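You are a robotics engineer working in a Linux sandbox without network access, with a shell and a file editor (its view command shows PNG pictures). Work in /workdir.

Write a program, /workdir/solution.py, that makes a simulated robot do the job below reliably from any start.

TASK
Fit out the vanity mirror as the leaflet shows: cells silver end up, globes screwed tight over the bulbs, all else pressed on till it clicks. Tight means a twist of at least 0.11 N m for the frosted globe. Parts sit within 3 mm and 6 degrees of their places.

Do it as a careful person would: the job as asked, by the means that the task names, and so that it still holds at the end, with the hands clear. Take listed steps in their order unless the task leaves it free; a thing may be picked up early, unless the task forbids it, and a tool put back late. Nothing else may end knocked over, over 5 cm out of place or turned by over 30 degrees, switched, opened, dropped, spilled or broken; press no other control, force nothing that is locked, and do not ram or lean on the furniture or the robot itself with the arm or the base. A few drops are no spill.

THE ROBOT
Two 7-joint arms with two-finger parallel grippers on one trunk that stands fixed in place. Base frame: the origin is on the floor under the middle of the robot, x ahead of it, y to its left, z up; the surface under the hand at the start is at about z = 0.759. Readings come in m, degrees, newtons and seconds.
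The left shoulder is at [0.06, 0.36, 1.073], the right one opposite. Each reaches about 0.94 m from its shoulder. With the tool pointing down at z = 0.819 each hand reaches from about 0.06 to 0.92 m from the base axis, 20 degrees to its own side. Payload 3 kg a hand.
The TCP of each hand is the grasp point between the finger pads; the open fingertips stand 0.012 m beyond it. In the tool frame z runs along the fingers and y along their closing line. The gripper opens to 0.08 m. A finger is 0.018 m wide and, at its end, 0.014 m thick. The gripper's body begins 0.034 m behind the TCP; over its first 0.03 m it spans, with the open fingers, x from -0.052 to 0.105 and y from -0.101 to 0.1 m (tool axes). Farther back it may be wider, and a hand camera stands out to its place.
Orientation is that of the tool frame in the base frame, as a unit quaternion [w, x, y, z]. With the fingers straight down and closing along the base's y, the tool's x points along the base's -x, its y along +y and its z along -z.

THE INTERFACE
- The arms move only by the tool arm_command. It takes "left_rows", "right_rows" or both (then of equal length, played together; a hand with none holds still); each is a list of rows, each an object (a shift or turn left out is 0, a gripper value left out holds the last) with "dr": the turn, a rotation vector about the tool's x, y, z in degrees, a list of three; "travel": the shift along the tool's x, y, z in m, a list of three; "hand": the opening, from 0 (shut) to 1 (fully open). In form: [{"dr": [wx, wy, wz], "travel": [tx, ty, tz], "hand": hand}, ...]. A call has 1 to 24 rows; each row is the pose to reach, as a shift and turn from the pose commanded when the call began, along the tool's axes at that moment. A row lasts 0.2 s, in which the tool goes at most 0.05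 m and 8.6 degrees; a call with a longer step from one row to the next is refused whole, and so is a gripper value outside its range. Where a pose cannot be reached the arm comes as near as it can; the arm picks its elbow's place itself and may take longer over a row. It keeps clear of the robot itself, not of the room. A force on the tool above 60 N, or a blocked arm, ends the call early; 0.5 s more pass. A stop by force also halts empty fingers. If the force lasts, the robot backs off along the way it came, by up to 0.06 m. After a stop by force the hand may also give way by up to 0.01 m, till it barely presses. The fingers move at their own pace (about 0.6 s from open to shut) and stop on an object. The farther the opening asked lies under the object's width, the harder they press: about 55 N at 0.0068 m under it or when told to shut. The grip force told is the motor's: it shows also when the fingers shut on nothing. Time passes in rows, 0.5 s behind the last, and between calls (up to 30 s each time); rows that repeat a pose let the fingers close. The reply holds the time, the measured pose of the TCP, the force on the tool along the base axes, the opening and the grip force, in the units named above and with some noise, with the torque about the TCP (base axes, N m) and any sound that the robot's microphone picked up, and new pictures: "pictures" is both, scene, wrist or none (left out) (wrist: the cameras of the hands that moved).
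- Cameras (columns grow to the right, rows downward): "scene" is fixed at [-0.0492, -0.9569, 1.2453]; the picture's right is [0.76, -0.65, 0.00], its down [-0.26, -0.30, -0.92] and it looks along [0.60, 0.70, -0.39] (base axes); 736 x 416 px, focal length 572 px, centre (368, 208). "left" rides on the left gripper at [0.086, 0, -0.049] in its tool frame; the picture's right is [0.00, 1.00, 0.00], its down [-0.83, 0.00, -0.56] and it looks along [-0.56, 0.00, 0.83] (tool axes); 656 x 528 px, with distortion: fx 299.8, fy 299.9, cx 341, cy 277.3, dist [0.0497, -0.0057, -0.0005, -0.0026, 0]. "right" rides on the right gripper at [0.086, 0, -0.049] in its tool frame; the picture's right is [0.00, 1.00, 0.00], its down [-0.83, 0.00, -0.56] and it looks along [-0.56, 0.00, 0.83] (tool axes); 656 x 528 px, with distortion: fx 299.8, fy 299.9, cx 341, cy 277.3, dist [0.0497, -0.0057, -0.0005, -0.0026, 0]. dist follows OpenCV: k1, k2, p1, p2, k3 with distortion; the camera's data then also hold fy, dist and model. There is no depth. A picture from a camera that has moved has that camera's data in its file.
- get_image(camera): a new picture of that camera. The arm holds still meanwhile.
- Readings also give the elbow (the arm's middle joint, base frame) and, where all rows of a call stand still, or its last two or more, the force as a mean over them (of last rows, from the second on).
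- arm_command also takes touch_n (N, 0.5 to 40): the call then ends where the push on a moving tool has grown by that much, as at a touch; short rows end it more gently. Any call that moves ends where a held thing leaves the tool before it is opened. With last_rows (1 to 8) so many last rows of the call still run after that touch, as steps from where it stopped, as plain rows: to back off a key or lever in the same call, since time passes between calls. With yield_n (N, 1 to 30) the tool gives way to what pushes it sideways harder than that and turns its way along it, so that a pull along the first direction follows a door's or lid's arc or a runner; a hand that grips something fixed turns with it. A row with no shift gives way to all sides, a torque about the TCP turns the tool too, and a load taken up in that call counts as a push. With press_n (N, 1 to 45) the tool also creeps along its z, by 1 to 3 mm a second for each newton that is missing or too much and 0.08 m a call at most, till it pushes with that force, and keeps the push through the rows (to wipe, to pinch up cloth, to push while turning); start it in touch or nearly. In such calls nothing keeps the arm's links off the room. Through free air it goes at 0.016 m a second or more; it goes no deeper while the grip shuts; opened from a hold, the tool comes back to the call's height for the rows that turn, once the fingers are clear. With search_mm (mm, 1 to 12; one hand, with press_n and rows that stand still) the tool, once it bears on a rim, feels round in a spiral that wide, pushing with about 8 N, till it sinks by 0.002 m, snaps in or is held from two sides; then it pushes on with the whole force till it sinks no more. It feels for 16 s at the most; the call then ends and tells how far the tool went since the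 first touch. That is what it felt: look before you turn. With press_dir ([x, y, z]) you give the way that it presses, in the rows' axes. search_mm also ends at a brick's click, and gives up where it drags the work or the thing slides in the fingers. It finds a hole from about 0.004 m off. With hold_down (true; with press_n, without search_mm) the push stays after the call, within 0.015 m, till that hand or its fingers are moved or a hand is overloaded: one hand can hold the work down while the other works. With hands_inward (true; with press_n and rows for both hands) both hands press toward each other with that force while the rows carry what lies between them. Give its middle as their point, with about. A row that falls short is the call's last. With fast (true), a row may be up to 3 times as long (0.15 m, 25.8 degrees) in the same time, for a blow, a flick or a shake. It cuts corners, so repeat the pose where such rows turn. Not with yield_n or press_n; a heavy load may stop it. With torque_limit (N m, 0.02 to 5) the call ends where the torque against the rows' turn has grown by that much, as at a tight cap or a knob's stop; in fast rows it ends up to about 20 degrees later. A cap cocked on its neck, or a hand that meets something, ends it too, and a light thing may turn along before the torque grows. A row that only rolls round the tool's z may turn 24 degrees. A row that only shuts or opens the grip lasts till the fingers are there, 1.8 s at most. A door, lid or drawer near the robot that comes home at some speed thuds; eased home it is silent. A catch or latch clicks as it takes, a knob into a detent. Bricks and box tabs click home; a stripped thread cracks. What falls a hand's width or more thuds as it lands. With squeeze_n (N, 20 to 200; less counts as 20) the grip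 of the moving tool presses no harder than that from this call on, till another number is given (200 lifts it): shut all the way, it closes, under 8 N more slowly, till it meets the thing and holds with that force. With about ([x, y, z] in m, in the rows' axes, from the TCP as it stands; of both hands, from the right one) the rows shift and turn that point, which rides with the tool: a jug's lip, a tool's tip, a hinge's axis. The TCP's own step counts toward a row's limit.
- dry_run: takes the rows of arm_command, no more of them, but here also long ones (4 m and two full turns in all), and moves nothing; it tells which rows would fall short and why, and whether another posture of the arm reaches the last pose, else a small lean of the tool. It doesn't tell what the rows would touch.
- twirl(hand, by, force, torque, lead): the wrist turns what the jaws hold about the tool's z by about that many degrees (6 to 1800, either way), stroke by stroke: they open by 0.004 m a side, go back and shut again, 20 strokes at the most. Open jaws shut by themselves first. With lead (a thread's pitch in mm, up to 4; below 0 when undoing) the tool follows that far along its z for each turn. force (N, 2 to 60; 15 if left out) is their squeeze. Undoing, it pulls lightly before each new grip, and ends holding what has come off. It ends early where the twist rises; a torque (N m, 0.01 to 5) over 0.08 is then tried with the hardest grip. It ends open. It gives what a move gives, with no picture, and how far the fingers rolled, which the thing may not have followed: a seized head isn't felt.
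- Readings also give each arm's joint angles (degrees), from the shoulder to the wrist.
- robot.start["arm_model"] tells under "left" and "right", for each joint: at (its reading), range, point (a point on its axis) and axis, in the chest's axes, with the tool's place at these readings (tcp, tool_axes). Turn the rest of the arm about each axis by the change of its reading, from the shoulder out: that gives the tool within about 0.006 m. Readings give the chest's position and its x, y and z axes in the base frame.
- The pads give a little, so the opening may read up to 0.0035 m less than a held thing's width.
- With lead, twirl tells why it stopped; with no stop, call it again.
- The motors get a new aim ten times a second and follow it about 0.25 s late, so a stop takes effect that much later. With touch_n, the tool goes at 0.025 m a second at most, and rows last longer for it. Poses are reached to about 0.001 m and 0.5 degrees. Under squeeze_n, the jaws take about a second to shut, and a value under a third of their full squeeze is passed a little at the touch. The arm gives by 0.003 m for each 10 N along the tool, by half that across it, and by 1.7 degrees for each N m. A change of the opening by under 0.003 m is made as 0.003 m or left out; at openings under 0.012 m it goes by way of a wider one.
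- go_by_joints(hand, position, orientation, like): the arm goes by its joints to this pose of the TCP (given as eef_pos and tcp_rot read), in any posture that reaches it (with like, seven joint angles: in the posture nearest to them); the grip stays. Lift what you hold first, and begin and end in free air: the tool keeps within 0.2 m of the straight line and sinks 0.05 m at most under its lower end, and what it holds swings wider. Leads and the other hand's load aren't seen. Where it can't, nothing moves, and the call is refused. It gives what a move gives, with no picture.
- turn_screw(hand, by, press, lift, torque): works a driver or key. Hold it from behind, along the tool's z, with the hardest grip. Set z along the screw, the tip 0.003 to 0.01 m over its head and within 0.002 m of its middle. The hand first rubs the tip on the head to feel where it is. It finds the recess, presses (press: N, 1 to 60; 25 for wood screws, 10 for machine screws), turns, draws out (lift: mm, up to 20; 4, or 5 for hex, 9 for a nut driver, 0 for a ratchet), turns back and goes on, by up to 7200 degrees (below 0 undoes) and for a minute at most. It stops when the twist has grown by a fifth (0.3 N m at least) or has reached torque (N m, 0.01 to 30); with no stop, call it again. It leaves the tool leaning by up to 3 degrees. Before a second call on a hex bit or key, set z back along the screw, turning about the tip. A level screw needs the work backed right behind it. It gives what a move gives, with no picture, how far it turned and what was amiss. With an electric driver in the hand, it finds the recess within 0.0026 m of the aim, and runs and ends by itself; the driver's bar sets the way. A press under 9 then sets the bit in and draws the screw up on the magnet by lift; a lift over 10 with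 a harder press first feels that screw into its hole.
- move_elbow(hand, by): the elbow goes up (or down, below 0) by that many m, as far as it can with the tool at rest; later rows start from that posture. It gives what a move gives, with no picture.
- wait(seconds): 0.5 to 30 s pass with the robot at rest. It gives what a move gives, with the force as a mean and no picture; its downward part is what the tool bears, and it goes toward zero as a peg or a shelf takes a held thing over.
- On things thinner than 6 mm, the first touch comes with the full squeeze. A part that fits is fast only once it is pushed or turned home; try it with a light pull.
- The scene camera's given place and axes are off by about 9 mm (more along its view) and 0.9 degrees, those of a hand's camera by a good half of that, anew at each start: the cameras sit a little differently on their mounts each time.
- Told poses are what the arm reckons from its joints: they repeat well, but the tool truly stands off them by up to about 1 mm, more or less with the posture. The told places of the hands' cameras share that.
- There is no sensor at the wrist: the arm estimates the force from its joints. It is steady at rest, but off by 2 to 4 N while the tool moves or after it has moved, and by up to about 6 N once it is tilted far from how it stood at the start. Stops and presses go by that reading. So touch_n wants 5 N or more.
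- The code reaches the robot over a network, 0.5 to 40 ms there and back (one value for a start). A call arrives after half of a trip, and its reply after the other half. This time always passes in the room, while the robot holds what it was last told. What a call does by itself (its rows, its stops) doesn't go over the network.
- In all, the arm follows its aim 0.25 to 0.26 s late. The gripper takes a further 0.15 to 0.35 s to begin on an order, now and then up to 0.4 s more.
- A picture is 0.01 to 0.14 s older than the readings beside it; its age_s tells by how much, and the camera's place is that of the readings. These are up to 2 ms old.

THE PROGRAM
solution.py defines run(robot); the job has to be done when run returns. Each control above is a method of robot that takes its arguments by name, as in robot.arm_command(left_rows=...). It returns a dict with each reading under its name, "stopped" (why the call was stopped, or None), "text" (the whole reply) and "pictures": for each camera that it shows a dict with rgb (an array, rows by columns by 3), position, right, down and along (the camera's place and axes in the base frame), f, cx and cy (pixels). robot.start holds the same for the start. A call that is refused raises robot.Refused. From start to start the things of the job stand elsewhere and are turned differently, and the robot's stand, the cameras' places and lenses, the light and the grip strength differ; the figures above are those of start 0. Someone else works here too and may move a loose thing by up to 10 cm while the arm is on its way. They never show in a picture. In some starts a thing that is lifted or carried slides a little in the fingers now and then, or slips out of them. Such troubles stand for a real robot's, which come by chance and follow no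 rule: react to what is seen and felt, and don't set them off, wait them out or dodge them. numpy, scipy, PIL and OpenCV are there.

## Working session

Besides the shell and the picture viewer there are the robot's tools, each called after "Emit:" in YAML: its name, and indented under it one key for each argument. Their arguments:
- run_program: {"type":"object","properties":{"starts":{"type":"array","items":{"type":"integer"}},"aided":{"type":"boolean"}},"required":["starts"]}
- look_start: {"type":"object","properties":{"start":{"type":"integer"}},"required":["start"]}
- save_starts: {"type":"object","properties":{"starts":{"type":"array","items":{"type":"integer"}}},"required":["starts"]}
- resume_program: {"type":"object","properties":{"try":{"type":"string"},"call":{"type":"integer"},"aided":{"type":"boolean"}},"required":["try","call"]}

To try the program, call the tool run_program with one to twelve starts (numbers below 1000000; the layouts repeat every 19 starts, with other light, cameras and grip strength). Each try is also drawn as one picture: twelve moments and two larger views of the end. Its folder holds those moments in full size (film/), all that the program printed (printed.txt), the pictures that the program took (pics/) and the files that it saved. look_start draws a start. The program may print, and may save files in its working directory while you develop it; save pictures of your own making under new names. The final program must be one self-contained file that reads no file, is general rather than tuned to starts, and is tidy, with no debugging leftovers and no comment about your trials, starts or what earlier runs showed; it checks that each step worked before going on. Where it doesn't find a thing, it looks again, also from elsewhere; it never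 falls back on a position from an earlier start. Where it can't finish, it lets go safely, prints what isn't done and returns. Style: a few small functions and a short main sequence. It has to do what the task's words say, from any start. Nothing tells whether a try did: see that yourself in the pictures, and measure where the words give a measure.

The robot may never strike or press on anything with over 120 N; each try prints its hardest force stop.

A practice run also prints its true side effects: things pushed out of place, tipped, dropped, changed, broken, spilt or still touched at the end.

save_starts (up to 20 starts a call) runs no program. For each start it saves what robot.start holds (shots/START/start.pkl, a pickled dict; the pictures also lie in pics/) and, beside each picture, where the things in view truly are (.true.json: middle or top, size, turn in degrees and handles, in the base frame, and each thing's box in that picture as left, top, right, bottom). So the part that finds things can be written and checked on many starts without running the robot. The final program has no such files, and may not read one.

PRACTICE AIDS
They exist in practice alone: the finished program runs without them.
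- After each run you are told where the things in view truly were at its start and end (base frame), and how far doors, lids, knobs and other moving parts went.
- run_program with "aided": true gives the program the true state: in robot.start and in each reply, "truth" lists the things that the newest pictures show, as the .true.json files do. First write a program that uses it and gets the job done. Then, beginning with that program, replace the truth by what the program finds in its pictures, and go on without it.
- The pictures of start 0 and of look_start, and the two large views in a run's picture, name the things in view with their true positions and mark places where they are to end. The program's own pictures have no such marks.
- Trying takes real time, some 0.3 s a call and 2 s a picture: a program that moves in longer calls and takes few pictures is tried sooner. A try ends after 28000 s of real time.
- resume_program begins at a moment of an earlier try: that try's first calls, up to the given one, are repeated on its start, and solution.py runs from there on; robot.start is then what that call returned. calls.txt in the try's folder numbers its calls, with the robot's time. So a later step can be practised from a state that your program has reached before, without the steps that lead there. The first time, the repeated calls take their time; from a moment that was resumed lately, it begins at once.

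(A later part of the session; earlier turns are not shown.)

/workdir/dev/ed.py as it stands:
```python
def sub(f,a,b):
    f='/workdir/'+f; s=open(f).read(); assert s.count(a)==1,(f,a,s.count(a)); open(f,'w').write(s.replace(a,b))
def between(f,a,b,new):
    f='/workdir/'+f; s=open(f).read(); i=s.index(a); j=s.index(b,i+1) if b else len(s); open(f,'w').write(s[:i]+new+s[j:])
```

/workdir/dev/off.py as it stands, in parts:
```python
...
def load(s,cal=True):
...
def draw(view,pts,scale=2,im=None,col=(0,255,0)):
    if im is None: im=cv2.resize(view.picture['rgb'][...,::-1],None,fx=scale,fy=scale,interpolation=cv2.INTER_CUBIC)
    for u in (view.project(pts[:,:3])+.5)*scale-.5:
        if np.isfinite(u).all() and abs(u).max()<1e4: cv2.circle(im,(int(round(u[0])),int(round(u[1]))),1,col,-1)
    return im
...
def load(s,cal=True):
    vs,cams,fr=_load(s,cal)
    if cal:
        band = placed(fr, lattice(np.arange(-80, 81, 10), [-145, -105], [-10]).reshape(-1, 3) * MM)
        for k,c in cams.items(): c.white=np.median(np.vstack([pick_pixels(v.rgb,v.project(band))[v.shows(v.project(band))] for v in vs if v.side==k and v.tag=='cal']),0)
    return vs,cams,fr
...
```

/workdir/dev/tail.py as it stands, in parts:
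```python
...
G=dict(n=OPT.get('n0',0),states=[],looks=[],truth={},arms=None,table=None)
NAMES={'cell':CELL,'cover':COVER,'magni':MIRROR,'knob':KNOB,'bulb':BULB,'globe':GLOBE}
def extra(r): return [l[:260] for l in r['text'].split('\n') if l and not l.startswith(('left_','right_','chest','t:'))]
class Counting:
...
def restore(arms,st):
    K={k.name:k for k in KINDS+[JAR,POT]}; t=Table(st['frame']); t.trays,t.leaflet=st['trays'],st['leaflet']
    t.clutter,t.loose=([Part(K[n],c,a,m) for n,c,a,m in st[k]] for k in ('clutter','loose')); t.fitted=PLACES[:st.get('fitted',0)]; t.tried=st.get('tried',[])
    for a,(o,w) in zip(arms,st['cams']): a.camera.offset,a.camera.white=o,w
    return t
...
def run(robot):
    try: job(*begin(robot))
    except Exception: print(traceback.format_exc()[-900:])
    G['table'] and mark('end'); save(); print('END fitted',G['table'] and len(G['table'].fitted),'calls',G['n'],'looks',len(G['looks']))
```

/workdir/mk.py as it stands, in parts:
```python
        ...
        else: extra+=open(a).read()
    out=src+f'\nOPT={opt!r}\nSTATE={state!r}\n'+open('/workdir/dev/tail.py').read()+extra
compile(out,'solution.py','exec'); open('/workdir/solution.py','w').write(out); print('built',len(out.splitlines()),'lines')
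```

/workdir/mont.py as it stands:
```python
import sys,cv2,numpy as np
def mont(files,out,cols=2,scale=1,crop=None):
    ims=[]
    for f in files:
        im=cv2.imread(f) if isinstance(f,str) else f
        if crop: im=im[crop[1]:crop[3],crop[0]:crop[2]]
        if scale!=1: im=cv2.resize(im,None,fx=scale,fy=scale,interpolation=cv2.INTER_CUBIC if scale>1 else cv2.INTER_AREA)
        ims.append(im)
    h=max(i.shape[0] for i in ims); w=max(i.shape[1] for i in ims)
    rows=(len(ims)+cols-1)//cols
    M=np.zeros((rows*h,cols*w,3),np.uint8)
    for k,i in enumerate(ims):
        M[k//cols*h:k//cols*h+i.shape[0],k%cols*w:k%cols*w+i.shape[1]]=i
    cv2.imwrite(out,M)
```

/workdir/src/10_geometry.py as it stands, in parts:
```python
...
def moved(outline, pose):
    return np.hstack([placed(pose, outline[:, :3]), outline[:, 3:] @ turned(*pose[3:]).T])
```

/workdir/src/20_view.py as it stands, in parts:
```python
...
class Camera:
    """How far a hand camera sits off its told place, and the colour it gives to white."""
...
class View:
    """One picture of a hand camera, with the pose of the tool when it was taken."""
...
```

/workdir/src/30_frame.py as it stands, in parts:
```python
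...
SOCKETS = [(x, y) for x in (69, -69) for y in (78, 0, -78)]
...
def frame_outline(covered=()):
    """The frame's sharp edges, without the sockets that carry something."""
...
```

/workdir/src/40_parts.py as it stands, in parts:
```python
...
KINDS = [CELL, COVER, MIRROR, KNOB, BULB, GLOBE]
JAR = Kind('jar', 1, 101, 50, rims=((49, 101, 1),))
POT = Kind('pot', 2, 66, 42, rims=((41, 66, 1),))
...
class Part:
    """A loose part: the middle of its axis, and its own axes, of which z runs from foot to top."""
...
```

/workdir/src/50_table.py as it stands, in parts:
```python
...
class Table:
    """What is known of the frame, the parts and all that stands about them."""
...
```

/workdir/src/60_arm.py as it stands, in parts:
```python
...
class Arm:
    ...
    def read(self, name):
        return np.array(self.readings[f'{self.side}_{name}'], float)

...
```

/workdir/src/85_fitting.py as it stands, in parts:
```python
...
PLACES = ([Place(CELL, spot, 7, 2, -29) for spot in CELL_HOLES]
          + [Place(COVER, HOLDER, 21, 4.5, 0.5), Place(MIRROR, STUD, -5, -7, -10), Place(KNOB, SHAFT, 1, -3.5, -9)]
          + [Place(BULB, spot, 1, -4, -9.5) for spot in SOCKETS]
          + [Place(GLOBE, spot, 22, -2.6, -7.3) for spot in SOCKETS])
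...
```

Emit:
run_program:
  starts: [38,39,40,41]

```text
start 38: the program ran to its end; ended at 1929 s after 988 calls; force stops 0; side effects: none; picture: runs/019_start38/film.png
truly, at the start (base frame, m): vanity mirror frame middle [0.581, 0.14, 0.779], turned -87.0 degrees; battery cell middle [0.48, 0.555, 0.789], turned 54.0 degrees; battery cell middle [0.598, 0.43, 0.789], turned 81.0 degrees; small bulb middle [0.674, -0.142, 0.771], turned -76.0 degrees; small bulb middle [0.597, 0.314, 0.766], turned -26.0 degrees; small bulb middle [0.496, -0.042, 0.766], turned 170.0 degrees; small bulb middle [0.509, 0.367, 0.78], turned -87.0 degrees; small bulb middle [0.538, -0.156, 0.771], turned 71.0 degrees; frosted globe middle [0.552, 0.529, 0.784], turned -87.0 degrees; frosted globe middle [0.602, -0.083, 0.784], turned -88.0 degrees; frosted globe middle [0.556, 0.449, 0.784], turned -87.0 degrees; frosted globe middle [0.605, -0.163, 0.784], turned -88.0 degrees; frosted globe middle [0.561, 0.37, 0.784], turned -87.0 degrees; frosted globe middle [0.572, -0.265, 0.784], turned 13.0 degrees; battery cover middle [0.622, 0.373, 0.776], turned -87.0 degrees; dimmer knob middle [0.546, -0.198, 0.772], turned -134.0 degrees
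truly, at the end (base frame, m): vanity mirror frame middle [0.571, 0.142, 0.779], turned -86.0 degrees; frosted globe middle [0.643, 0.11, 0.804], turned 148.0 degrees; frosted globe middle [0.494, 0.256, 0.804], turned 165.0 degrees; frosted globe middle [0.499, 0.178, 0.804], turned 115.0 degrees; frosted globe middle [0.631, 0.266, 0.804], turned 147.0 degrees; frosted globe middle [0.637, 0.188, 0.804], turned 58.0 degrees; frosted globe middle [0.505, 0.1, 0.804], turned -64.0 degrees; battery cover middle [0.581, 0.01, 0.805], turned -86.0 degrees; dimmer knob middle [0.577, 0.063, 0.791], turned -92.0 degrees; magnifying mirror middle [0.565, 0.222, 0.79], turned 173.0 degrees; vanity mirror leaflet middle [0.618, -0.524, 0.892], turned -87.0 degrees; left bulb tray middle [0.564, 0.45, 0.769], turned -87.0 degrees
truly, parts that move: brush washer button slides from 0 (shut) to 4 (open) mm: -0 at the start, -0 to -0 on the way, -0 at the end; brush washer disc turns from 0 (shut) to 360 (open) degrees: 0 at the start, 0 to 0 on the way, 0 at the end; pencil drawer slides from 0 (shut) to 343 (open) mm: 0 at the start, 0 to 0 on the way, 0 at the end
mark
   joints [ 19.6  29.3   3.9 106.5  -3.3  44.   26.4]
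  pick left globe shift [-0.2  1.   0.1] turn 0.0 merit 0.88 grasp [280.    0.    0.   37.8  12.    5.5]
   short 0.7 [0.6 1.  0.4]
  aim yaw -20 [571.4 181.1 792.7] 3.03 share 0.52
  in hand [ 0.3 -0.1  0.3] [ -0.5   0.  -57.3] [ -0.    0.  -57.3] merit 0.94
  lowered 0 0 to 19.4
  lowered 1.2 180 to 21.8
  lowered 1.2 0 to 11.1
  lowered 1.2 120 to 0.2
  lowered 1.2 300 to 0.1
  lowered 1.2 240 to 0.1
  lowered 1.2 60 to -4.9
  screwed 80/810.9 160/810.8 240/810.7 321/810.6 401/809.9 481/809.4 499/808.4 ['fingers rolled: 42.0', 'strokes: 2', 'stopped: the twist at the wrist rose to the torque asked for']
  foot -7.8 [-0.7 -0.7 -0.1]
  seen [-0.1  0.2 -0.4] merit 0.86
PLACE 15 globe (-69, 0) t 1649.4
 move left globe upright [  2.1 267.   -8.7] worth 8.5 ready True
    [883] mark
   joints [ -0.3   3.6  13.3 146.6  -1.   30.1 -24.6]
  pick left globe shift [-0.4  0.3  0.5] turn 0.0 merit 0.88 grasp [330.    0.    0.   37.8  12.    5.5]
   short 0.6 [0.1 1.3 1.2]
  aim yaw -10 [566.5 182.9 792.7] 4.31 share 0.46
  in hand [0.2 0.  0.3] [ -0.2   0.  -57.3] [ -0.3   0.  -57.3] merit 0.88
  lowered 0 0 to 10.8
  lowered 1.2 180 to -0.0
  lowered 1.2 0 to -4.9
  screwed 80/811.2 160/810.9 240/811.2 320/811.1 400/810.6 481/811.0 499/810.0 ['fingers rolled: 42.0', 'strokes: 2', 'stopped: the twist at the wrist rose to the torque asked for']
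  foot -6.6 [-0.7 -0.5  0.1]
  seen [-0.1  0.1 -0.3] merit 0.86
PLACE 16 globe (-69, -78) t 1776.7
 move left globe upright [ -32.9 -447.4   -8.6] worth 4.9 ready False
    [931] mark
   joints [  7.2   6.9  14.9 142.1  -3.4  31.2  -3.6]
  pick left globe shift [0.4 1.4 0. ] turn 0.0 merit 0.79 grasp [260.  -15.    0.   37.8  12.    4.9]
   short 0.2 [-0.5  2.9 -1.1]
 move left globe upright [  -5.4 -403.7   -8.6] worth 8.5 ready True
    [947] mark
   joints [ 23.5  52.9  28.6  74.8 -12.7  48.7 -52. ]
  pick left globe shift [-0.8 -1.   0.4] turn 0.0 merit 0.85 grasp [270.    0.    0.   37.8  12.    5.5]
   short 0.2 [ 0.   2.1 -1. ]
  aim yaw 10 [568.2 183.3 792.3] 4.57 share 0.52
  in hand [0.1 0.3 0.9] [ -0.3  -0.2 -57.3] [ -0.2  -0.  -57.3] merit 0.97
  lowered 0 0 to -3.8
  screwed 80/811.9 161/811.1 241/810.8 321/810.6 401/810.5 481/810.0 499/810.2 ['fingers rolled: 42.0', 'strokes: 2', 'stopped: the twist at the wrist rose to the torque asked for']
  foot -5.9 [ 0.4 -0.4 -0.9]
  seen [-0.1  0.2 -0.3] merit 0.82
    [988] mark
END fitted 17 calls 988 looks 135

start 39: the program ran to its end; ended at 1861 s after 945 calls; force stops 0; side effects: none; picture: runs/019_start39/film.png
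truly, at the start (base frame, m): vanity mirror frame middle [0.538, 0.188, 0.774], turned -80.0 degrees; battery cell middle [0.532, 0.592, 0.784], turned -158.0 degrees; battery cell middle [0.541, 0.478, 0.784], turned -81.0 degrees; small bulb middle [0.414, 0.549, 0.774], turned -81.0 degrees; small bulb middle [0.468, -0.08, 0.76], turned -94.0 degrees; small bulb middle [0.435, 0.356, 0.765], turned 105.0 degrees; small bulb middle [0.534, 0.001, 0.76], turned -22.0 degrees; small bulb middle [0.584, 0.52, 0.76], turned -18.0 degrees; small bulb middle [0.517, -0.088, 0.765], turned -113.0 degrees; frosted globe middle [0.465, 0.557, 0.779], turned -81.0 degrees; frosted globe middle [0.566, -0.055, 0.779], turned -81.0 degrees; frosted globe middle [0.478, 0.478, 0.779], turned -81.0 degrees; frosted globe middle [0.648, -0.098, 0.779], turned 101.0 degrees; frosted globe middle [0.491, 0.399, 0.779], turned -81.0 degrees; frosted globe middle [0.486, -0.189, 0.774], turned 151.0 degrees; battery cover middle [0.552, 0.409, 0.771], turned -81.0 degrees
truly, at the end (base frame, m): vanity mirror frame middle [0.537, 0.189, 0.774], turned -80.0 degrees; frosted globe middle [0.611, 0.165, 0.799], turned 141.0 degrees; frosted globe middle [0.449, 0.295, 0.799], turned 169.0 degrees; frosted globe middle [0.598, 0.242, 0.799], turned 81.0 degrees; frosted globe middle [0.462, 0.218, 0.799], turned -48.0 degrees; frosted globe middle [0.585, 0.318, 0.799], turned 101.0 degrees; frosted globe middle [0.475, 0.141, 0.799], turned 153.0 degrees; battery cover middle [0.559, 0.059, 0.8], turned -80.0 degrees; dimmer knob middle [0.55, 0.112, 0.786], turned -108.0 degrees; magnifying mirror middle [0.523, 0.268, 0.784], turned -11.0 degrees; left bulb tray middle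 [0.486, 0.48, 0.764], turned -81.0 degrees; vanity mirror leaflet middle [0.634, -0.484, 0.887], turned -80.0 degrees
truly, parts that move: brush washer button slides from 0 (shut) to 4 (open) mm: -0 at the start, -0 to -0 on the way, -0 at the end; pencil drawer slides from 0 (shut) to 343 (open) mm: 0 at the start, 0 to 0 on the way, 0 at the end
/805.5 401/805.3 481/804.9 501/804.1 ['fingers rolled: 41.0', 'strokes: 2', 'stopped: the twist at the wrist rose to the torque asked for']
  foot -7.5 [-0.1 -0.8 -0.3]
  seen [-0.3 -0.2 -3.5] merit 0.50
PLACE 14 globe (-69, 78) t 1476.9
 move left globe upright [  -0.4 -309.6   -8.2] worth 8.5 ready True
    [792] mark
   joints [ 13.7  21.8   5.9 120.2  -3.4  37.5  21.6]
  pick left globe shift [ 0.  -0.3 -0.1] turn -0.0 merit 0.90 grasp [280.    0.    0.   37.8  12.    5.5]
   short 0.7 [-0.5 -0.9 -0.5]
  aim yaw -10 [531.1 228.7 787.1] 9.64 share 0.66
  in hand [0.  0.  0.2] [ -0.5  -0.1 -57.3] [ -0.2  -0.  -57.3] merit 0.88
  lowered 0 0 to -4.8
  screwed 80/805.5 160/805.6 240/806.1 320/805.7 400/806.7 480/805.8 546/805.6 ['fingers rolled: 61.0', 'strokes: 3', 'stopped: the twist at the wrist rose to the torque asked for']
  foot -5.5 [0.6 0.3 1.1]
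  seen [ 0.8  0.3 -0.6] merit 0.65
PLACE 15 globe (-69, 0) t 1587.6
 move left globe upright [  58.6 -342.2   -8.5] worth 8.4 ready True
    [830] mark
   joints [-14.7  -4.2  25.1 157.5   4.7  26.  -69.8]
  pick left globe shift [-1.1 -0.7  0.7] turn 0.0 merit 0.92 grasp [330.    0.    0.   37.8  12.    5.4]
   short 0.9 [-0.8 -1.3  0.6]
  aim yaw -0 [527.8 228.3 787.1] 10.30 share 0.51
  in hand [0.1 0.1 0.7] [ -0.2   0.1 -57.3] [ -0.3   0.  -57.3] merit 0.91
  lowered 0 0 to 0.9
  lowered 1.2 180 to 0.7
  lowered 1.2 0 to 0.7
  lowered 1.2 120 to 0.7
  lowered 1.2 300 to 0.8
  lowered 1.2 240 to 0.6
  lowered 1.2 60 to -4.0
  screwed 80/808.2 160/807.8 240/808.0 320/808.5 400/808.6 480/808.3 499/808.2 ['fingers rolled: 41.0', 'strokes: 2', 'stopped: the twist at the wrist rose to the torque asked for']
  foot -3.6 [-0.7  0.2 -0.1]
  seen [-0.1  0.  -0.4] merit 0.88
PLACE 16 globe (-69, -78) t 1733.0
 move left globe upright [-113.3 -404.9  -12.9] worth 8.3 ready True
    [899] mark
   joints [  6.3   0.5  13.3 152.1  -0.6  26.7   2. ]
  pick left globe shift [-1.3 -0.3  0.1] turn 0.0 merit 0.81 grasp [190.    0.    0.   37.8  12.    5.3]
   short 0.5 [-0.3 -0.3 -0.1]
  aim yaw 10 [529.2 228.9 787.4] 9.82 share 0.61
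  in hand [-0.   0.1 -0. ] [ -0.   -0.1 -57.3] [ -0.2  -0.  -57.3] merit 0.97
  lowered 0 0 to -4.7
  screwed 80/806.3 160/805.6 240/805.0 320/804.9 400/804.8 481/804.6 499/804.4 ['fingers rolled: 41.0', 'strokes: 2', 'stopped: the twist at the wrist rose to the torque asked for']
  foot -7.0 [ 0.5 -1.   0.9]
  seen [-0.  -0.  -0.4] merit 0.78
    [945] mark
END fitted 17 calls 945 looks 135

start 40: the program ran to its end; ended at 1424 s after 769 calls; force stops 0; side effects: vm bulb4 on the floor; picture: runs/019_start40/film.png
truly, at the start (base frame, m): vanity mirror frame middle [0.647, 0.1, 0.779], turned -100.0 degrees; battery cell middle [0.758, 0.487, 0.789], turned -104.0 degrees; battery cell middle [0.744, 0.388, 0.789], turned -98.0 degrees; small bulb middle [0.646, 0.518, 0.77], turned -25.0 degrees; small bulb middle [0.726, -0.127, 0.765], turned 92.0 degrees; small bulb middle [0.617, 0.392, 0.77], turned -137.0 degrees; small bulb middle [0.547, -0.183, 0.77], turned -31.0 degrees; small bulb middle [0.789, 0.314, 0.765], turned 83.0 degrees; small bulb middle [0.574, -0.081, 0.765], turned -37.0 degrees; frosted globe middle [0.695, 0.486, 0.784], turned -98.0 degrees; frosted globe middle [0.612, -0.144, 0.784], turned -98.0 degrees; frosted globe middle [0.684, 0.407, 0.784], turned -98.0 degrees; frosted globe middle [0.601, -0.223, 0.784], turned -98.0 degrees; frosted globe middle [0.673, 0.327, 0.784], turned -98.0 degrees; frosted globe middle [0.59, -0.303, 0.784], turned -98.0 degrees; battery cover middle [0.735, 0.319, 0.776], turned -98.0 degrees
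truly, at the end (base frame, m): vanity mirror frame middle [0.647, 0.1, 0.779], turned -99.0 degrees; small bulb middle [0.722, 0.129, 0.798], turned -89.0 degrees; small bulb middle [0.734, 0.206, 0.798], turned -82.0 degrees; small bulb middle [0.585, 0.152, 0.798], turned -38.0 degrees; small bulb middle [0.598, 0.229, 0.798], turned -162.0 degrees; small bulb middle [0.297, 0.366, 0.006], turned -180.0 degrees; small bulb middle [0.709, 0.052, 0.798], turned -80.0 degrees; frosted globe middle [0.695, 0.486, 0.784], turned -98.0 degrees; frosted globe middle [0.613, -0.144, 0.784], turned -98.0 degrees; frosted globe middle [0.684, 0.407, 0.784], turned -98.0 degrees; frosted globe middle [0.602, -0.223, 0.784], turned -98.0 degrees; frosted globe middle [0.673, 0.327, 0.784], turned -98.0 degrees; frosted globe middle [0.591, -0.302, 0.784], turned -98.0 degrees; battery cover middle [0.625, -0.031, 0.805], turned -100.0 degrees; dimmer knob middle [0.634, 0.022, 0.791], turned -105.0 degrees; magnifying mirror middle [0.66, 0.179, 0.789], turned -9.0 degrees
truly, parts that move: brush washer button slides from 0 (shut) to 4 (open) mm: -0 at the start, -0 to -0 on the way, -0 at the end; pencil drawer slides from 0 (shut) to 343 (open) mm: 0 at the start, 0 to 0 on the way, 0 at the end; hair clip drawer slides from 0 (shut) to 343 (open) mm: 29.4 at the start, 29.4 to 29.4 on the way, 29.4 at the end; brush washer disc turns from 0 (shut) to 360 (open) degrees: 0 at the start, 0 to 0 on the way, 0 at the end
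: [1.9, 47.0]']
    [717] ['head pan, tilt: [1.9, 47.0]']
    [718] ['head pan, tilt: [1.9, 47.0]']
   short 0.9 [-0.2 -1.9  0.9]
    [719] ['head pan, tilt: [1.9, 47.0]']
    [720] ['head pan, tilt: [1.9, 47.0]']
    [721] ['head pan, tilt: [1.9, 47.0]']
    [722] ['head pan, tilt: [1.9, 47.0]']
    [723] ['head pan, tilt: [1.9, 47.0]']
    [724] ['head pan, tilt: [1.9, 47.0]']
    [726] ['head pan, tilt: [1.9, 47.0]']
    [728] ['head pan, tilt: [1.9, 47.0]']
  hand over [-0.4 -1.2  0.4] [-0.  0. -1.] 0.7074468085106383
    [730] ['head pan, tilt: [1.9, 47.0]']
    [731] ['head pan, tilt: [1.9, 47.0]']
    [732] ['head pan, tilt: [1.9, 47.0]']
    [733] ['head pan, tilt: [1.9, 47.0]']
    [734] ['head pan, tilt: [1.9, 47.0]']
    [735] ['head pan, tilt: [1.9, 47.0]']
    [736] ['head pan, tilt: [1.9, 47.0]']
    [737] ['head pan, tilt: [1.9, 47.0]']
    [738] ['head pan, tilt: [1.9, 47.0]']
    [739] ['head pan, tilt: [1.9, 47.0]']
   untwisted right [-13.5 -60.   -0.4 158.6  -0.3  81.4 -13.6]
    [741] ['head pan, tilt: [1.9, 47.0]']
    [743] ['head pan, tilt: [1.9, 47.0]']
  aim yaw -50 [653.5 139.6 791.8] -9.84 share 0.73
  in hand [-0.4  0.1 -0.4] [  1.3   0.1 -57.3] [  0.2  -0.  -57.3] merit 0.84
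    [745] ['head pan, tilt: [1.9, 47.0]']
    [746] ['head pan, tilt: [1.9, 47.0]']
    [747] ['head pan, tilt: [1.9, 47.0]']
    [748] ['head pan, tilt: [1.9, 47.0]']
  lowered 0 0 to -2.4
    [749] ['head pan, tilt: [1.9, 47.0]']
    [750] ['head pan, tilt: [1.9, 47.0]']
    [751] ['head pan, tilt: [1.9, 47.0]']
    [752] ['head pan, tilt: [1.9, 47.0]']
    [753] ['head pan, tilt: [1.9, 47.0]']
  lowered 1.2 180 to -7.9
    [754] ['head pan, tilt: [1.9, 47.0]']
    [755] ['head pan, tilt: [1.9, 47.0]']
    [756] ['head pan, tilt: [1.9, 47.0]']
    [757] ['head pan, tilt: [1.9, 47.0]']
    [758] ['head pan, tilt: [1.9, 47.0]']
  pressed [-3.4 -0.7 15.1] None
    [759] ['head pan, tilt: [1.9, 47.0]']
  foot -9.2 [ 3.7 -2.6  0.4]
    [760] ['head pan, tilt: [1.9, 47.0]']
    [761] ['head pan, tilt: [1.9, 47.0]']
  seen [-0.  -0.   1.2] merit 0.77
PLACE 10 bulb (-69, -78) t 1412.2
no bulb can be taken
    [763] ['head pan, tilt: [1.9, 47.0]']
    [764] ['head pan, tilt: [1.9, 47.0]']
    [765] ['head pan, tilt: [1.9, 47.0]']
   untwisted left [-13.4 -60.2  -0.4 158.6  -0.4  81.3 -13.6]
    [767] ['head pan, tilt: [1.9, 47.0]']
    [768] ['head pan, tilt: [1.9, 47.0]']
    [769] ['head pan, tilt: [1.9, 47.0]']
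    [769] mark
END fitted 10 calls 769 looks 139

start 41: the program ran to its end; ended at 1199 s after 704 calls; force stops 0; side effects: none; picture: runs/019_start41/film.png
truly, at the start (base frame, m): vanity mirror frame middle [0.487, 0.065, 0.782], turned -103.0 degrees; battery cell middle [0.676, 0.441, 0.792], turned 157.0 degrees; battery cell middle [0.655, 0.332, 0.792], turned 31.0 degrees; small bulb middle [0.556, -0.153, 0.768], turned 167.0 degrees; small bulb middle [0.488, 0.288, 0.773], turned 92.0 degrees; small bulb middle [0.503, -0.395, 0.768], turned -111.0 degrees; small bulb middle [0.505, 0.357, 0.773], turned 47.0 degrees; small bulb middle [0.375, -0.101, 0.768], turned -173.0 degrees; frosted globe middle [0.599, 0.451, 0.786], turned -105.0 degrees; frosted globe middle [0.443, -0.179, 0.786], turned -103.0 degrees; frosted globe middle [0.578, 0.373, 0.786], turned -105.0 degrees; frosted globe middle [0.515, -0.192, 0.786], turned 99.0 degrees; frosted globe middle [0.557, 0.296, 0.786], turned -105.0 degrees; frosted globe middle [0.406, -0.335, 0.786], turned -103.0 degrees; battery cover middle [0.617, 0.28, 0.779], turned -105.0 degrees; dimmer knob middle [0.371, -0.215, 0.775], turned -50.0 degrees
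truly, at the end (base frame, m): vanity mirror frame middle [0.486, 0.066, 0.782], turned -103.0 degrees; small bulb middle [0.447, 0.198, 0.801], turned -81.0 degrees; small bulb middle [0.581, 0.166, 0.801], turned -100.0 degrees; small bulb middle [0.545, 0.014, 0.801], turned -119.0 degrees; small bulb middle [0.503, -0.395, 0.768], turned -111.0 degrees; small bulb middle [0.429, 0.122, 0.801], turned -70.0 degrees; small bulb middle [0.563, 0.09, 0.801], turned 147.0 degrees; frosted globe middle [0.598, 0.45, 0.786], turned -104.0 degrees; frosted globe middle [0.443, -0.179, 0.786], turned -103.0 degrees; frosted globe middle [0.578, 0.372, 0.786], turned -104.0 degrees; frosted globe middle [0.515, -0.192, 0.786], turned 99.0 degrees; frosted globe middle [0.558, 0.295, 0.786], turned -105.0 degrees; frosted globe middle [0.406, -0.335, 0.786], turned -103.0 degrees; battery cover middle [0.455, -0.063, 0.808], turned -103.0 degrees; dimmer knob middle [0.468, -0.011, 0.793], turned -10.0 degrees; magnifying mirror middle [0.505, 0.144, 0.792], turned -34.0 degrees
truly, parts that move: brush washer button slides from 0 (shut) to 4 (open) mm: -0 at the start, -0 to -0 on the way, -0 at the end; hair clip drawer slides from 0 (shut) to 343 (open) mm: 0 at the start, 0 to 0 on the way, 0 at the end; brush washer disc turns from 0 (shut) to 360 (open) degrees: 0 at the start, 0 to 0 on the way, 0 at the end
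1.5]']
   untwisted left [-13.5 -60.2  -0.3 158.7  -0.4  81.4 -13.5]
    [643] ['head pan, tilt: [6.1, 51.5]']
    [644] ['head pan, tilt: [6.1, 51.5]']
    [645] ['head pan, tilt: [6.1, 51.5]']
    [647] ['head pan, tilt: [6.1, 51.5]']
    [649] ['head pan, tilt: [6.1, 51.5]']
    [650] ['head pan, tilt: [6.1, 51.5]']
    [652] ['head pan, tilt: [6.1, 51.5]']
    [654] ['head pan, tilt: [6.1, 51.5]']
    [656] ['head pan, tilt: [6.1, 51.5]']
    [657] ['head pan, tilt: [6.1, 51.5]']
   untwisted left [-13.6 -59.8  -0.5 158.4  -0.2  81.6 -13.7]
    [659] ['head pan, tilt: [6.1, 51.5]']
    [660] ['head pan, tilt: [6.1, 51.5]']
    [662] ['head pan, tilt: [6.1, 51.5]']
    [664] ['head pan, tilt: [6.1, 51.5]']
    [665] ['head pan, tilt: [6.1, 51.5]']
    [667] ['head pan, tilt: [6.1, 51.5]']
    [669] ['head pan, tilt: [6.1, 51.5]']
    [670] ['head pan, tilt: [6.1, 51.5]']
   untwisted right [-13.5 -60.   -0.5 158.4  -0.2  81.5 -13.6]
  LOOSE [('glo', 0.92, 15, -450), ('glo', 0.92, 20, 358), ('glo', 0.9, 88, -285), ('glo', 0.88, 15, -290), ('glo', 0.87, 17, 198), ('glo', 0.86, 18, 278), ('bul', 0.65, 124, -486)]
PLACE 10 bulb (-69, -78) t 1129.2
no bulb can be taken
    [672] ['head pan, tilt: [6.1, 51.5]']
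    [673] ['head pan, tilt: [6.1, 51.5]']
    [674] ['head pan, tilt: [6.1, 51.5]']
    [675] ['head pan, tilt: [6.1, 51.5]']
    [677] ['head pan, tilt: [6.1, 51.5]']
    [679] ['head pan, tilt: [6.1, 51.5]']
    [680] ['head pan, tilt: [6.1, 51.5]']
    [682] ['head pan, tilt: [6.1, 51.5]']
    [684] ['head pan, tilt: [6.1, 51.5]']
    [686] ['head pan, tilt: [6.1, 51.5]']
    [687] ['head pan, tilt: [6.1, 51.5]']
   untwisted left [-13.5 -59.9  -0.4 158.6  -0.5  81.3 -13.6]
    [689] ['head pan, tilt: [6.1, 51.5]']
    [690] ['head pan, tilt: [6.1, 51.5]']
    [692] ['head pan, tilt: [6.1, 51.5]']
    [694] ['head pan, tilt: [6.1, 51.5]']
    [695] ['head pan, tilt: [6.1, 51.5]']
    [697] ['head pan, tilt: [6.1, 51.5]']
    [699] ['head pan, tilt: [6.1, 51.5]']
    [700] ['head pan, tilt: [6.1, 51.5]']
  LOOSE [('glo', 0.96, 14, -290), ('glo', 0.92, 15, -450), ('glo', 0.91, 20, 358), ('glo', 0.89, 18, 278), ('glo', 0.89, 87, -285), ('glo', 0.89, 17, 198), ('bul', 0.77, 123, -485)]
PLACE 10 bulb (-69, -78) t 1187.8
no bulb can be taken
    [701] ['head pan, tilt: [6.1, 51.5]']
    [702] ['head pan, tilt: [6.1, 51.5]']
    [703] ['head pan, tilt: [6.1, 51.5]']
    [704] ['head pan, tilt: [6.1, 51.5]']
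    [704] mark
END fitted 10 calls 704 looks 133
```

```bash
cd /workdir && python - <<'E'
exec(open('/workdir/dev/ed.py').read())
sub('dev/tail.py',"('left_','right_','chest','t:')","('left_','right_','chest','t:','head')")
sub('dev/tail.py',"NAMES={","""import builtins,io
OUT=io.StringIO(); SAID=[]
def print(*a):
    builtins.print(*a,file=OUT)
    if a and (isinstance(a[0],Exception) or not str(a[0]).startswith((' ','PLACE'))): SAID.append('[%d] '%G['n']+' '.join(map(str,a))[:400])
NAMES={""")
sub('dev/tail.py',"""'looks',len(G['looks']))
""","""'looks',len(G['looks']))
    open('log.txt','w').write(OUT.getvalue()); builtins.print(' | '.join(SAID)[-700:])
""")
E
for s in 38 39 40 41; do grep -v "head pan" runs/019_start$s/printed.txt > runs/019_start$s/log.txt; done
for s in 38 39 40 41; do echo == $s; grep -vE "^ |^PLACE" runs/019_start$s/log.txt | cut -c1-200; done
sed -n '/^PLACE 5/,/^PLACE 9/p' runs/019_start40/log.txt | grep -vE "untwisted|joints|in hand|aim|seen \[|pressed|foot" | cut -c1-260
```

```text
== 38
calibrated left [ 578.9  181.4  792.3 3417.9] 0.8404167809158212 [ 3.8 -2.7 -4.3  5.9  3.   1.1]
calibrated right [ 579.7  180.9  791.9 3084.3] 0.8421807747489239 [-2.6 -0.7  3.3  3.4 -0.6  1.8]
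END fitted 17 calls 988 looks 135
== 39
calibrated left [ 530.8  228.3  787.2 9690.3] 0.8711354309165527 [ -1.8  -2.5 -10.7  -8.    3.9  -4. ]
calibrated right [ 530.8  229.2  786.9 9971.1] 0.8331558395456159 [ 1.9  1.4  4.1  3.8 10.1  6.4]
END fitted 17 calls 945 looks 135
== 40
calibrated left [  654.4   139.9   792.2 -9859.2] 0.8698386655728739 [-2.3  3.6 -2.7  1.1  1.2  4.3]
calibrated right [  654.5   140.4   792.8 -9622.4] 0.776056338028169 [-3.1  5.8  1.1 -4.  -1.9  3.6]
there is no free spot for the bulb
there is no free spot for the bulb
the bulb is not where it was seen
there is no free spot for the bulb
the bulb is not where it was seen
there is no free spot for the bulb
no bulb can be taken
END fitted 10 calls 769 looks 139
== 41
calibrated left [   496.8    104.8    795.4 -13291. ] 0.8276333789329685 [ 0.5 -2.2  1.1 -1.4 -2.3  4.7]
calibrated right [   496.4    105.3    795.1 -12999. ] 0.7920863309352518 [-1.1 -3.2  8.2 -0.8  8.6 -6.1]
the bulb is not where it was seen
no bulb can be taken
no bulb can be taken
no bulb can be taken
END fitted 10 calls 704 looks 133
PLACE 5 bulb (69, 78) t 404.0
 move left bulb lying [102.9 196.  -26.5] worth 4.2 ready False
    [257] mark
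  pick left bulb shift [ 0.3 -0.7 -1.3] turn -3.5 merit 0.89 grasp [356.3   0.    0.   31.   12.    4.2]
   short 0.5 [ 0.8  0.8 -0.1]
there is no free spot for the bulb
there is no free spot for the bulb
  LOOSE [('glo', 0.93, 7, -288), ('glo', 0.87, 9, -368), ('glo', 0.8, 11, -448), ('glo', 0.72, -13, 268), ('bul', 0.71, -41, -232), ('bul', 0.7, -77, 242), ('bul', 0.7, -51, -337), ('bul', 0.7, 116, -252), ('glo', 0.68, -12, 187), ('glo', 0.64, -15, 348), ('bu
PLACE 5 bulb (69, 78) t 491.5
 move left bulb upright [133.2 496.4 -18.9] worth 3.9 ready False
    [300] mark
the bulb is not where it was seen
there is no free spot for the bulb
  LOOSE [('glo', 0.81, 7, -289), ('glo', 0.8, 10, -369), ('glo', 0.77, -16, 347), ('glo', 0.74, 12, -448), ('glo', 0.72, -14, 267), ('bul', 0.7, -70, 372), ('bul', 0.65, -51, -338), ('bul', 0.64, -78, 241), ('glo', 0.63, -12, 187), ('bul', 0.61, 117, -252), ('
PLACE 5 bulb (69, 78) t 575.6
 move left bulb lying [140.5 128.8 -27. ] worth 5.4 ready False
    [337] mark
  pick left bulb shift [5.4 8.3 9.1] turn 105.6 merit 0.42 grasp [-105.6    0.     0.    12.9   12.     5.4]
 move left bulb upright [144.4 137.9 -17.9] worth 8.5 ready True
    [342] mark
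the bulb is not where it was seen
there is no free spot for the bulb
  LOOSE [('glo', 0.93, 8, -288), ('glo', 0.88, 10, -368), ('glo', 0.87, 12, -447), ('glo', 0.8, -14, 267), ('glo', 0.77, -16, 347), ('glo', 0.76, -12, 187), ('bul', 0.71, -41, -232), ('bul', 0.7, -69, 372), ('bul', 0.68, 117, -252), ('bul', 0.66, -77, 242), ('
PLACE 5 bulb (69, 78) t 671.5
 move left bulb upright [ -52.3 -337.6  -12.8] worth 8.5 ready True
    [379] mark
  pick left bulb shift [ 1.9 -0.2 -8.6] turn -0.0 merit 0.78 grasp [270.    0.    0.   13.   12.    5.5]
 move right bulb lying [ 117.  -252.   -25.1] worth 3.1 ready False
    [384] mark
  pick right bulb shift [ 1.1  0.7 -0.8] turn 8.4 merit 0.36 grasp [362.    0.    0.   31.   12.    3.1]
   short 0.9 [-1.3 -1.1 -1.1]
 move right bulb lying [  67.8 -332.2  -20.9] worth 8.5 ready True
    [402] mark
  pick right bulb shift [ 0.   0.2 -0.2] turn -7.3 merit 0.70 grasp [70.   0.   0.  13.  12.   5.5]
   short 0.6 [-2.6 -1.9  0.1]
  hand over [ 0.2 -1.1  0.6] [ 0.  0. -1.] 0.7365591397849462
  lowered 0 0 to -7.4
PLACE 6 bulb (69, 0) t 827.0
 move left bulb lying [-69.3 371.6 -21.4] worth 2.7 ready False
    [456] mark
  pick left bulb shift [-1.4  0.2 -0.2] turn -0.5 merit 0.83 grasp [245.  -15.    0.   12.9   4.    2.7]
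   short 0.2 [2.4 1.3 0.5]
 move right bulb lying [  61.6 -318.2  -21.6] worth 7.9 ready True
    [474] mark
  pick right bulb shift [ 1.  -0.9  0.5] turn -0.3 merit 0.79 grasp [100.    0.    0.   13.   12.    4.9]
   short 0.3 [-1.9 -0.4  0.7]
  hand over [ 0.4 -1.1  0.4] [ 0.  0. -1.] 0.7433155080213903
  lowered 0 0 to -7.8
PLACE 7 bulb (69, -78) t 957.5
 move left bulb lying [ -39.8 -232.2  -25.8] worth 1.5 ready False
    [525] mark
  pick left bulb shift [-1.5  0.6 -0.9] turn -2.4 merit 0.66 grasp [-94.7  15.    0.   31.8  12.    1.5]
   short 0.2 [ 1.   0.1 -1.6]
 move right bulb lying [  74.9 -296.5  -21.7] worth 6.1 ready True
    [541] mark
  pick right bulb shift [-0.8 -1.1  0.5] turn -30.5 merit 0.69 grasp [-70.    0.    0.   13.   12.    3.1]
 move right bulb lying [  74.3 -297.7  -21.2] worth 4.5 ready False
    [550] mark
  pick right bulb shift [-0.   1.4  0.2] turn 0.2 merit 0.83 grasp [79.5  0.   0.  12.9 12.   4.5]
   short 1.1 [-2.5 -1.5  0.1]
 move right bulb lying [  61.3 -310.9  -21. ] worth 8.3 ready True
    [567] mark
  pick right bulb shift [0.7 0.4 0.2] turn 0.9 merit 0.68 grasp [-0.   0.   0.  13.  12.   5.3]
   short 0.6 [-0.3 -1.8  2.3]
  hand over [ 0.4 -1.3 -0.2] [ 0.  0. -1.] 0.7058823529411765
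  lowered 0 0 to -7.5
PLACE 8 bulb (-69, 78) t 1147.7
 move right bulb lying [ -50.  -337.4  -21.7] worth 1.0 ready False
    [619] mark
  pick right bulb shift [0.6 0.2 0.3] turn -0.7 merit 0.79 grasp [148.8  30.    0.   31.    7.    1. ]
   short 1.2 [-1.1 -1.3  0.1]
 move right bulb lying [  60.9 -318.1  -21.4] worth 8.2 ready True
    [641] mark
  pick right bulb shift [1.  1.5 0.4] turn 1.4 merit 0.76 grasp [70.   0.   0.  13.  12.   5.2]
   short 0.4 [-0.4 -0.5 -0.3]
  hand over [ 0.1 -1.5  0.2] [ 0.  0. -1.] 0.7005347593582888
  lowered 0 0 to -7.2
PLACE 9 bulb (-69, 0) t 1281.3
```

```bash
cd /workdir && ls runs/019_start39/pics | sed -n '7,14p' | tr '\n' ' '; ls runs/019_start39/pics | wc -l; du -sh runs/019_start39; df -h . | tail -1; for s in 38 39; do grep -E "aim yaw|PLACE|lowered|seen" runs/019_start$s/log.txt | awk '/PLACE/{printf "\n%s %s %s%s", $2,$3,$4,$5} /aim/{ $1="";$2=""; printf "%s |",$0} /lowered/{printf " %s",$NF} /seen/{printf " |%s",$0}'; echo; done
```

```text
003_left.json 003_left.png 006_left.json 006_left.png 008_left.json 008_left.png 012_left.json 012_left.png 276
75M	runs/019_start39
/dev/vda        252G  2.3G   79G   3% /

0 cell (11.5,-173.6)  -60 [578.7 181.6 792.3] 3.44 share 0.84 | -29.4 |  seen [ 0.2  0.1 -0.5] merit 0.51
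1 cell (-11.5,-173.6)  -10 [578.7 181.8 792.2] 3.43 share 0.65 | -30.2 |  seen [ 0.1  0.4 -0.1] merit 0.60
2 cover (0,-173.6)  3 [578.6 181.8 792.3] 3.33 share 0.66 | 1.3 |  seen [0.2 0.1 0.3] merit 0.84
3 magnifying mirror(0,  -70 [578.9 181.6 792.5] 3.29 share 0.63 | -9.0 |  seen [-0.   0.3  0.1] merit 0.76
4 knob (0,-120)  -50 [578.6 181.5 792.6] 3.32 share 0.76 | -0.7 -8.1 |  seen [-0.1 -0.  -0.6] merit 0.86
5 bulb (69,78)  -80 [579. 181.5 792.5] 3.27 share 0.66 | -8.8 |  seen [-0.  -0.1  1. ] merit 0.59
6 bulb (69,0)  -100 [578.7 181.5 792.6] 3.35 share 0.73 | -7.2 |  seen [-0.   0.1  0.7] merit 0.68
7 bulb (69,-78)  -150 [578.4 181.7 792.3] 3.28 share 0.66 | -6.9 |  seen [-0. -0.  0.] merit 0.38
8 bulb (-69,78)  -60 [579.4 181.7 792.8] 3.29 share 0.75 | -1.8 -7.2 |  seen [-0.  -0.1  0.7] merit 0.66
9 bulb (-69,0)  -50 [579.1 182.4 792.7] 3.30 share 0.70 | -6.8 |  seen [-0.1 -0.2  1.3] merit 0.59
10 bulb (-69,-78)  -30 [578.9 182.3 792.9] 3.33 share 0.62 | -7.8 |  seen [ 0.  -0.1  1. ] merit 0.65
11 globe (69,78)  -40 [580.6 181.5 792.4] 2.75 share 0.47 | 0.1 0.1 0.0 0.0 0.2 0.4 0.1 0.1 0.1 0.1 0.3 0.2 -4.5 |  seen [-0.4 -0.2 -3.2] merit 0.28
12 globe (69,0)  -60 [579.4 182. 792.9] 2.88 share 0.41 | -5.6 |  seen [-1.1  0.1 -1. ] merit 0.59
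13 globe (69,-78)  20 [578.4 181.9 792.4] 3.21 share 0.58 | -5.0 |  seen [-0.3 -0.1 -3.4] merit 0.44
14 globe (-69,78)  -20 [571.4 181.1 792.7] 3.03 share 0.52 | 19.4 21.8 11.1 0.2 0.1 0.1 -4.9 |  seen [-0.1  0.2 -0.4] merit 0.86
15 globe (-69,0)  -10 [566.5 182.9 792.7] 4.31 share 0.46 | 10.8 -0.0 -4.9 |  seen [-0.1  0.1 -0.3] merit 0.86
16 globe (-69,-78)  10 [568.2 183.3 792.3] 4.57 share 0.52 | -3.8 |  seen [-0.1  0.2 -0.3] merit 0.82

0 cell (11.5,-173.6)  -80 [530.7 228.2 787.3] 9.73 share 0.77 | -30.1 |  seen [ 0.1  0.1 -1.2] merit 0.54
1 cell (-11.5,-173.6)  -10 [530.8 228.6 786.9] 9.66 share 0.77 | -29.2 |  seen [0.1 0.4 1.6] merit 0.60
2 cover (0,-173.6)  10 [530.8 228.4 787. ] 9.68 share 0.70 | 1.4 |  seen [-0.1 -0.1  2.6] merit 0.71
3 magnifying mirror(0,  -70 [530.7 228. 787.3] 9.68 share 0.72 | -9.2 |  seen [ 0.   0.3 -0.1] merit 0.80
4 knob (0,-120)  -50 [530.6 228.1 787.1] 9.79 share 0.79 | -1.0 -7.8 |  seen [-0.1 -0.  -0.5] merit 0.86
5 bulb (69,78)  -80 [530.9 228.2 787.6] 9.70 share 0.67 | -7.9 |  seen [ 0.2 -0.   0.9] merit 0.66
6 bulb (69,0)  -90 [530.8 228.3 787.4] 9.67 share 0.79 | -8.4 |  seen [ 0.1 -0.1  0.6] merit 0.67
7 bulb (69,-78)  -70 [530.7 228.7 787. ] 9.66 share 0.78 | -7.5 |  seen [0.1 0.1 0.5] merit 0.63
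8 bulb (-69,78)  -50 [531. 228.2 786.8] 9.65 share 0.78 | -7.6 |  seen [0.2 0.1 0.8] merit 0.69
9 bulb (-69,0)  -40 [531. 228.5 787.3] 9.62 share 0.75 | -7.3 |  seen [-0.  -0.1  1. ] merit 0.68
10 bulb (-69,-78)  -30 [530.7 228.8 786.9] 9.70 share 0.70 | -7.3 |  seen [-0.1 -0.1  0.8] merit 0.81
11 globe (69,78)  -40 [533.7 228.7 787.4] 9.77 share 0.60 | 0.1 0.2 -0.2 0.1 0.2 0.1 0.2 0.2 3.4 1.9 2.5 0.1 -4.8 |  seen [ 0.1  0.1 -0.7] merit 0.92
12 globe (69,0)  -50 [530.9 228.7 787.4] 9.69 share 0.64 | -4.7 |  seen [-1.2  0.5 -0.3] merit 0.82
13 globe (69,-78)  20 [530.9 228.5 787.2] 9.61 share 0.66 | -4.7 |  seen [-0.3 -0.2 -3.5] merit 0.50
14 globe (-69,78)  -10 [531.1 228.7 787.1] 9.64 share 0.66 | -4.8 |  seen [ 0.8  0.3 -0.6] merit 0.65
15 globe (-69,0)  -0 [527.8 228.3 787.1] 10.30 share 0.51 | 0.9 0.7 0.7 0.7 0.8 0.6 -4.0 |  seen [-0.1  0.  -0.4] merit 0.88
16 globe (-69,-78)  10 [529.2 228.9 787.4] 9.82 share 0.61 | -4.7 |  seen [-0.  -0.  -0.4] merit 0.78
```

```bash
cd /workdir && cat >> dev/off.py <<'E'
KBY={k.name:k for k in KINDS+[JAR,POT]}
def restore(st):
    t=Table(st['frame']); t.trays,t.leaflet=st['trays'],st['leaflet']; t.top=st['trays'][0][2]
    t.clutter,t.loose=([Part(KBY[n],c,a,m) for n,c,a,m in st[k]] for k in ('clutter','loose')); t.fitted=PLACES[:st.get('fitted',0)]; t.tried=list(st.get('tried',[])); return t
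class Run:
    def __init__(s,name):
        s.dir='/workdir/runs/'+name; L=pickle.load(open(s.dir+'/log.pkl','rb')); s.states=L['states']; s.looks={l['n']:l for l in L['looks']}
        s.cams=dict(zip(('left','right'),[Camera(*c) for c in s.states[0][2]['cams']])) if s.states else {'left':Camera(),'right':Camera()}
    def table(s,n): return restore(([x for x in s.states if x[0]<=n] or s.states[:1])[-1][2])
    def view(s,n):
        l=s.looks[n]; pic=dict(l['pic'],rgb=cv2.imread(s.dir+'/pics/%03d_%s.png'%(n,l['side']))[...,::-1].copy())
        v=View(s.cams[l['side']],pic,l['p'],l['R'],l['w']); v.n=n; v.log=l
        v.held=l['hold'] and Part(KBY[l['hold'][0]],l['p']+l['R']@l['hold'][1],l['R']@l['hold'][2]); return v
E
python - <<'E'
exec(open('/workdir/dev/ed.py').read())
sub('dev/tail.py',"t.trays,t.leaflet=st['trays'],st['leaflet']","t.trays,t.leaflet=st['trays'],st['leaflet']; t.top=t.trays[0][2]")
E
cat > dev/u14.py <<'E'
exec(open('/workdir/dev/off.py').read())
r=Run('019_start39'); ns=[n for n,l in r.looks.items() if l['hold'] and l['hold'][0]=='globe']; print(ns)
ims=[]
for n in (ns[0],ns[1],ns[8],ns[9]):
    v=r.view(n); ims.append(draw(v,moved(frame_outline(SOCKETS),np.array([.5308,.2285,.7872,9.68])),1))
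cv2.imwrite('v/a.png',np.vstack([np.hstack(ims[:2]),np.hstack(ims[2:])]))
E
python dev/u14.py
```

```text
[629, 631, 725, 727, 766, 768, 804, 806, 843, 845, 913, 915][ WARN:0@0.432] global loadsave.cpp:275 findDecoder imread_('/workdir/runs/019_start39/pics/629_left.png'): can't open/read file: check file path/integrity
Traceback (most recent call last):
  File "/workdir/dev/u14.py", line 5, in <module>
    v=r.view(n); ims.append(draw(v,moved(frame_outline(SOCKETS),np.array([.5308,.2285,.7872,9.68])),1))
  File "<string>", line 65, in view
TypeError: 'NoneType' object is not subscriptable
```

```bash
cd /workdir && ls runs/019_start39/pics | grep png | tr '\n' ' ' | cut -c1-1500; echo; grep -n get_image runs/019_start39/calls.txt | cut -d: -f1 | tr '\n' ' '; tail -1 runs/019_start39/calls.txt
```

```text
000_left.png 000_right.png 000_scene.png 003_left.png 006_left.png 008_left.png 012_left.png 015_left.png 017_left.png 021_left.png 023_left.png 027_left.png 030_left.png 032_left.png 039_right.png 041_right.png 045_right.png 048_right.png 052_right.png 054_right.png 058_right.png 060_right.png 067_left.png 069_left.png 079_left.png 081_left.png 095_left.png 099_left.png 1004_left.png 101_left.png 110_left.png 112_left.png 126_left.png 129_left.png 132_left.png 142_left.png 144_left.png 168_left.png 172_left.png 174_left.png 184_left.png 186_left.png 202_left.png 205_left.png 207_left.png 217_left.png 219_left.png 235_left.png 239_left.png 241_left.png 249_left.png 251_left.png 265_left.png 271_right.png 273_right.png 293_right.png 295_right.png 309_left.png 312_left.png 314_left.png 328_left.png 330_left.png 344_left.png 348_left.png 350_left.png 371_right.png 373_right.png 387_left.png 389_left.png 391_left.png 404_left.png 406_left.png 421_left.png 428_left.png 430_left.png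 447_right.png 449_right.png 452_right.png 454_right.png 465_left.png 467_left.png 469_left.png 483_left.png 485_left.png 501_left.png 505_left.png 507_left.png 525_right.png 528_right.png 538_left.png 540_left.png 542_left.png 554_left.png 556_left.png 570_left.png 576_left.png 578_left.png 592_left.png 594_left.png 614_right.png 616_right.png 619_right.png 621_right.png 633_left.png 635_left.png 637_left.png 650_left.png 652_left.png 666_left.png 672_left.png 674_left.png 683_left.png 685_left.png 767_

3 5 7 10 12 14 17 19 22 24 26 31 33 36 38 41 43 46 48 53 55 63 65 77 80 82 90 92 104 107 109 118 120 142 146 148 156 158 173 176 178 187 189 204 207 209 216 218 232 237 239 257 259 272 274 276 289 291 305 308 310 330 332 345 347 349 361 363 378 384 386 402 404 407 409 419 421 423 436 438 454 457 459 477 479 489 491 493 504 506 520 526 528 541 543 562 564 567 569 581 583 585 597 599 613 619 621 629 631 711 714 716 725 727 752 755 757 766 768 792 795 797 804 806 830 833 835 843 845 899 903 905 913 915 941 945 1860.7 s arm_command
```

```bash
cd /workdir && python - <<'E'
exec(open('/workdir/dev/ed.py').read())
sub('dev/off.py',"cv2.imread(s.dir+'/pics/%03d_%s.png'%(n,l['side']))","cv2.imread(s.file(n))")
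sub('dev/off.py',"    def table(s,n)","""    def file(s,n):
        F=sorted([f for f in glob.glob(s.dir+'/pics/*.png') if 'scene' not in f],key=lambda f:int(os.path.basename(f).split('_')[0]))
        return F[-len(s.looks):][list(s.looks).index(n)]
    def table(s,n)""")
E
python dev/u14.py
```

```text
[629, 631, 725, 727, 766, 768, 804, 806, 843, 845, 913, 915]
```

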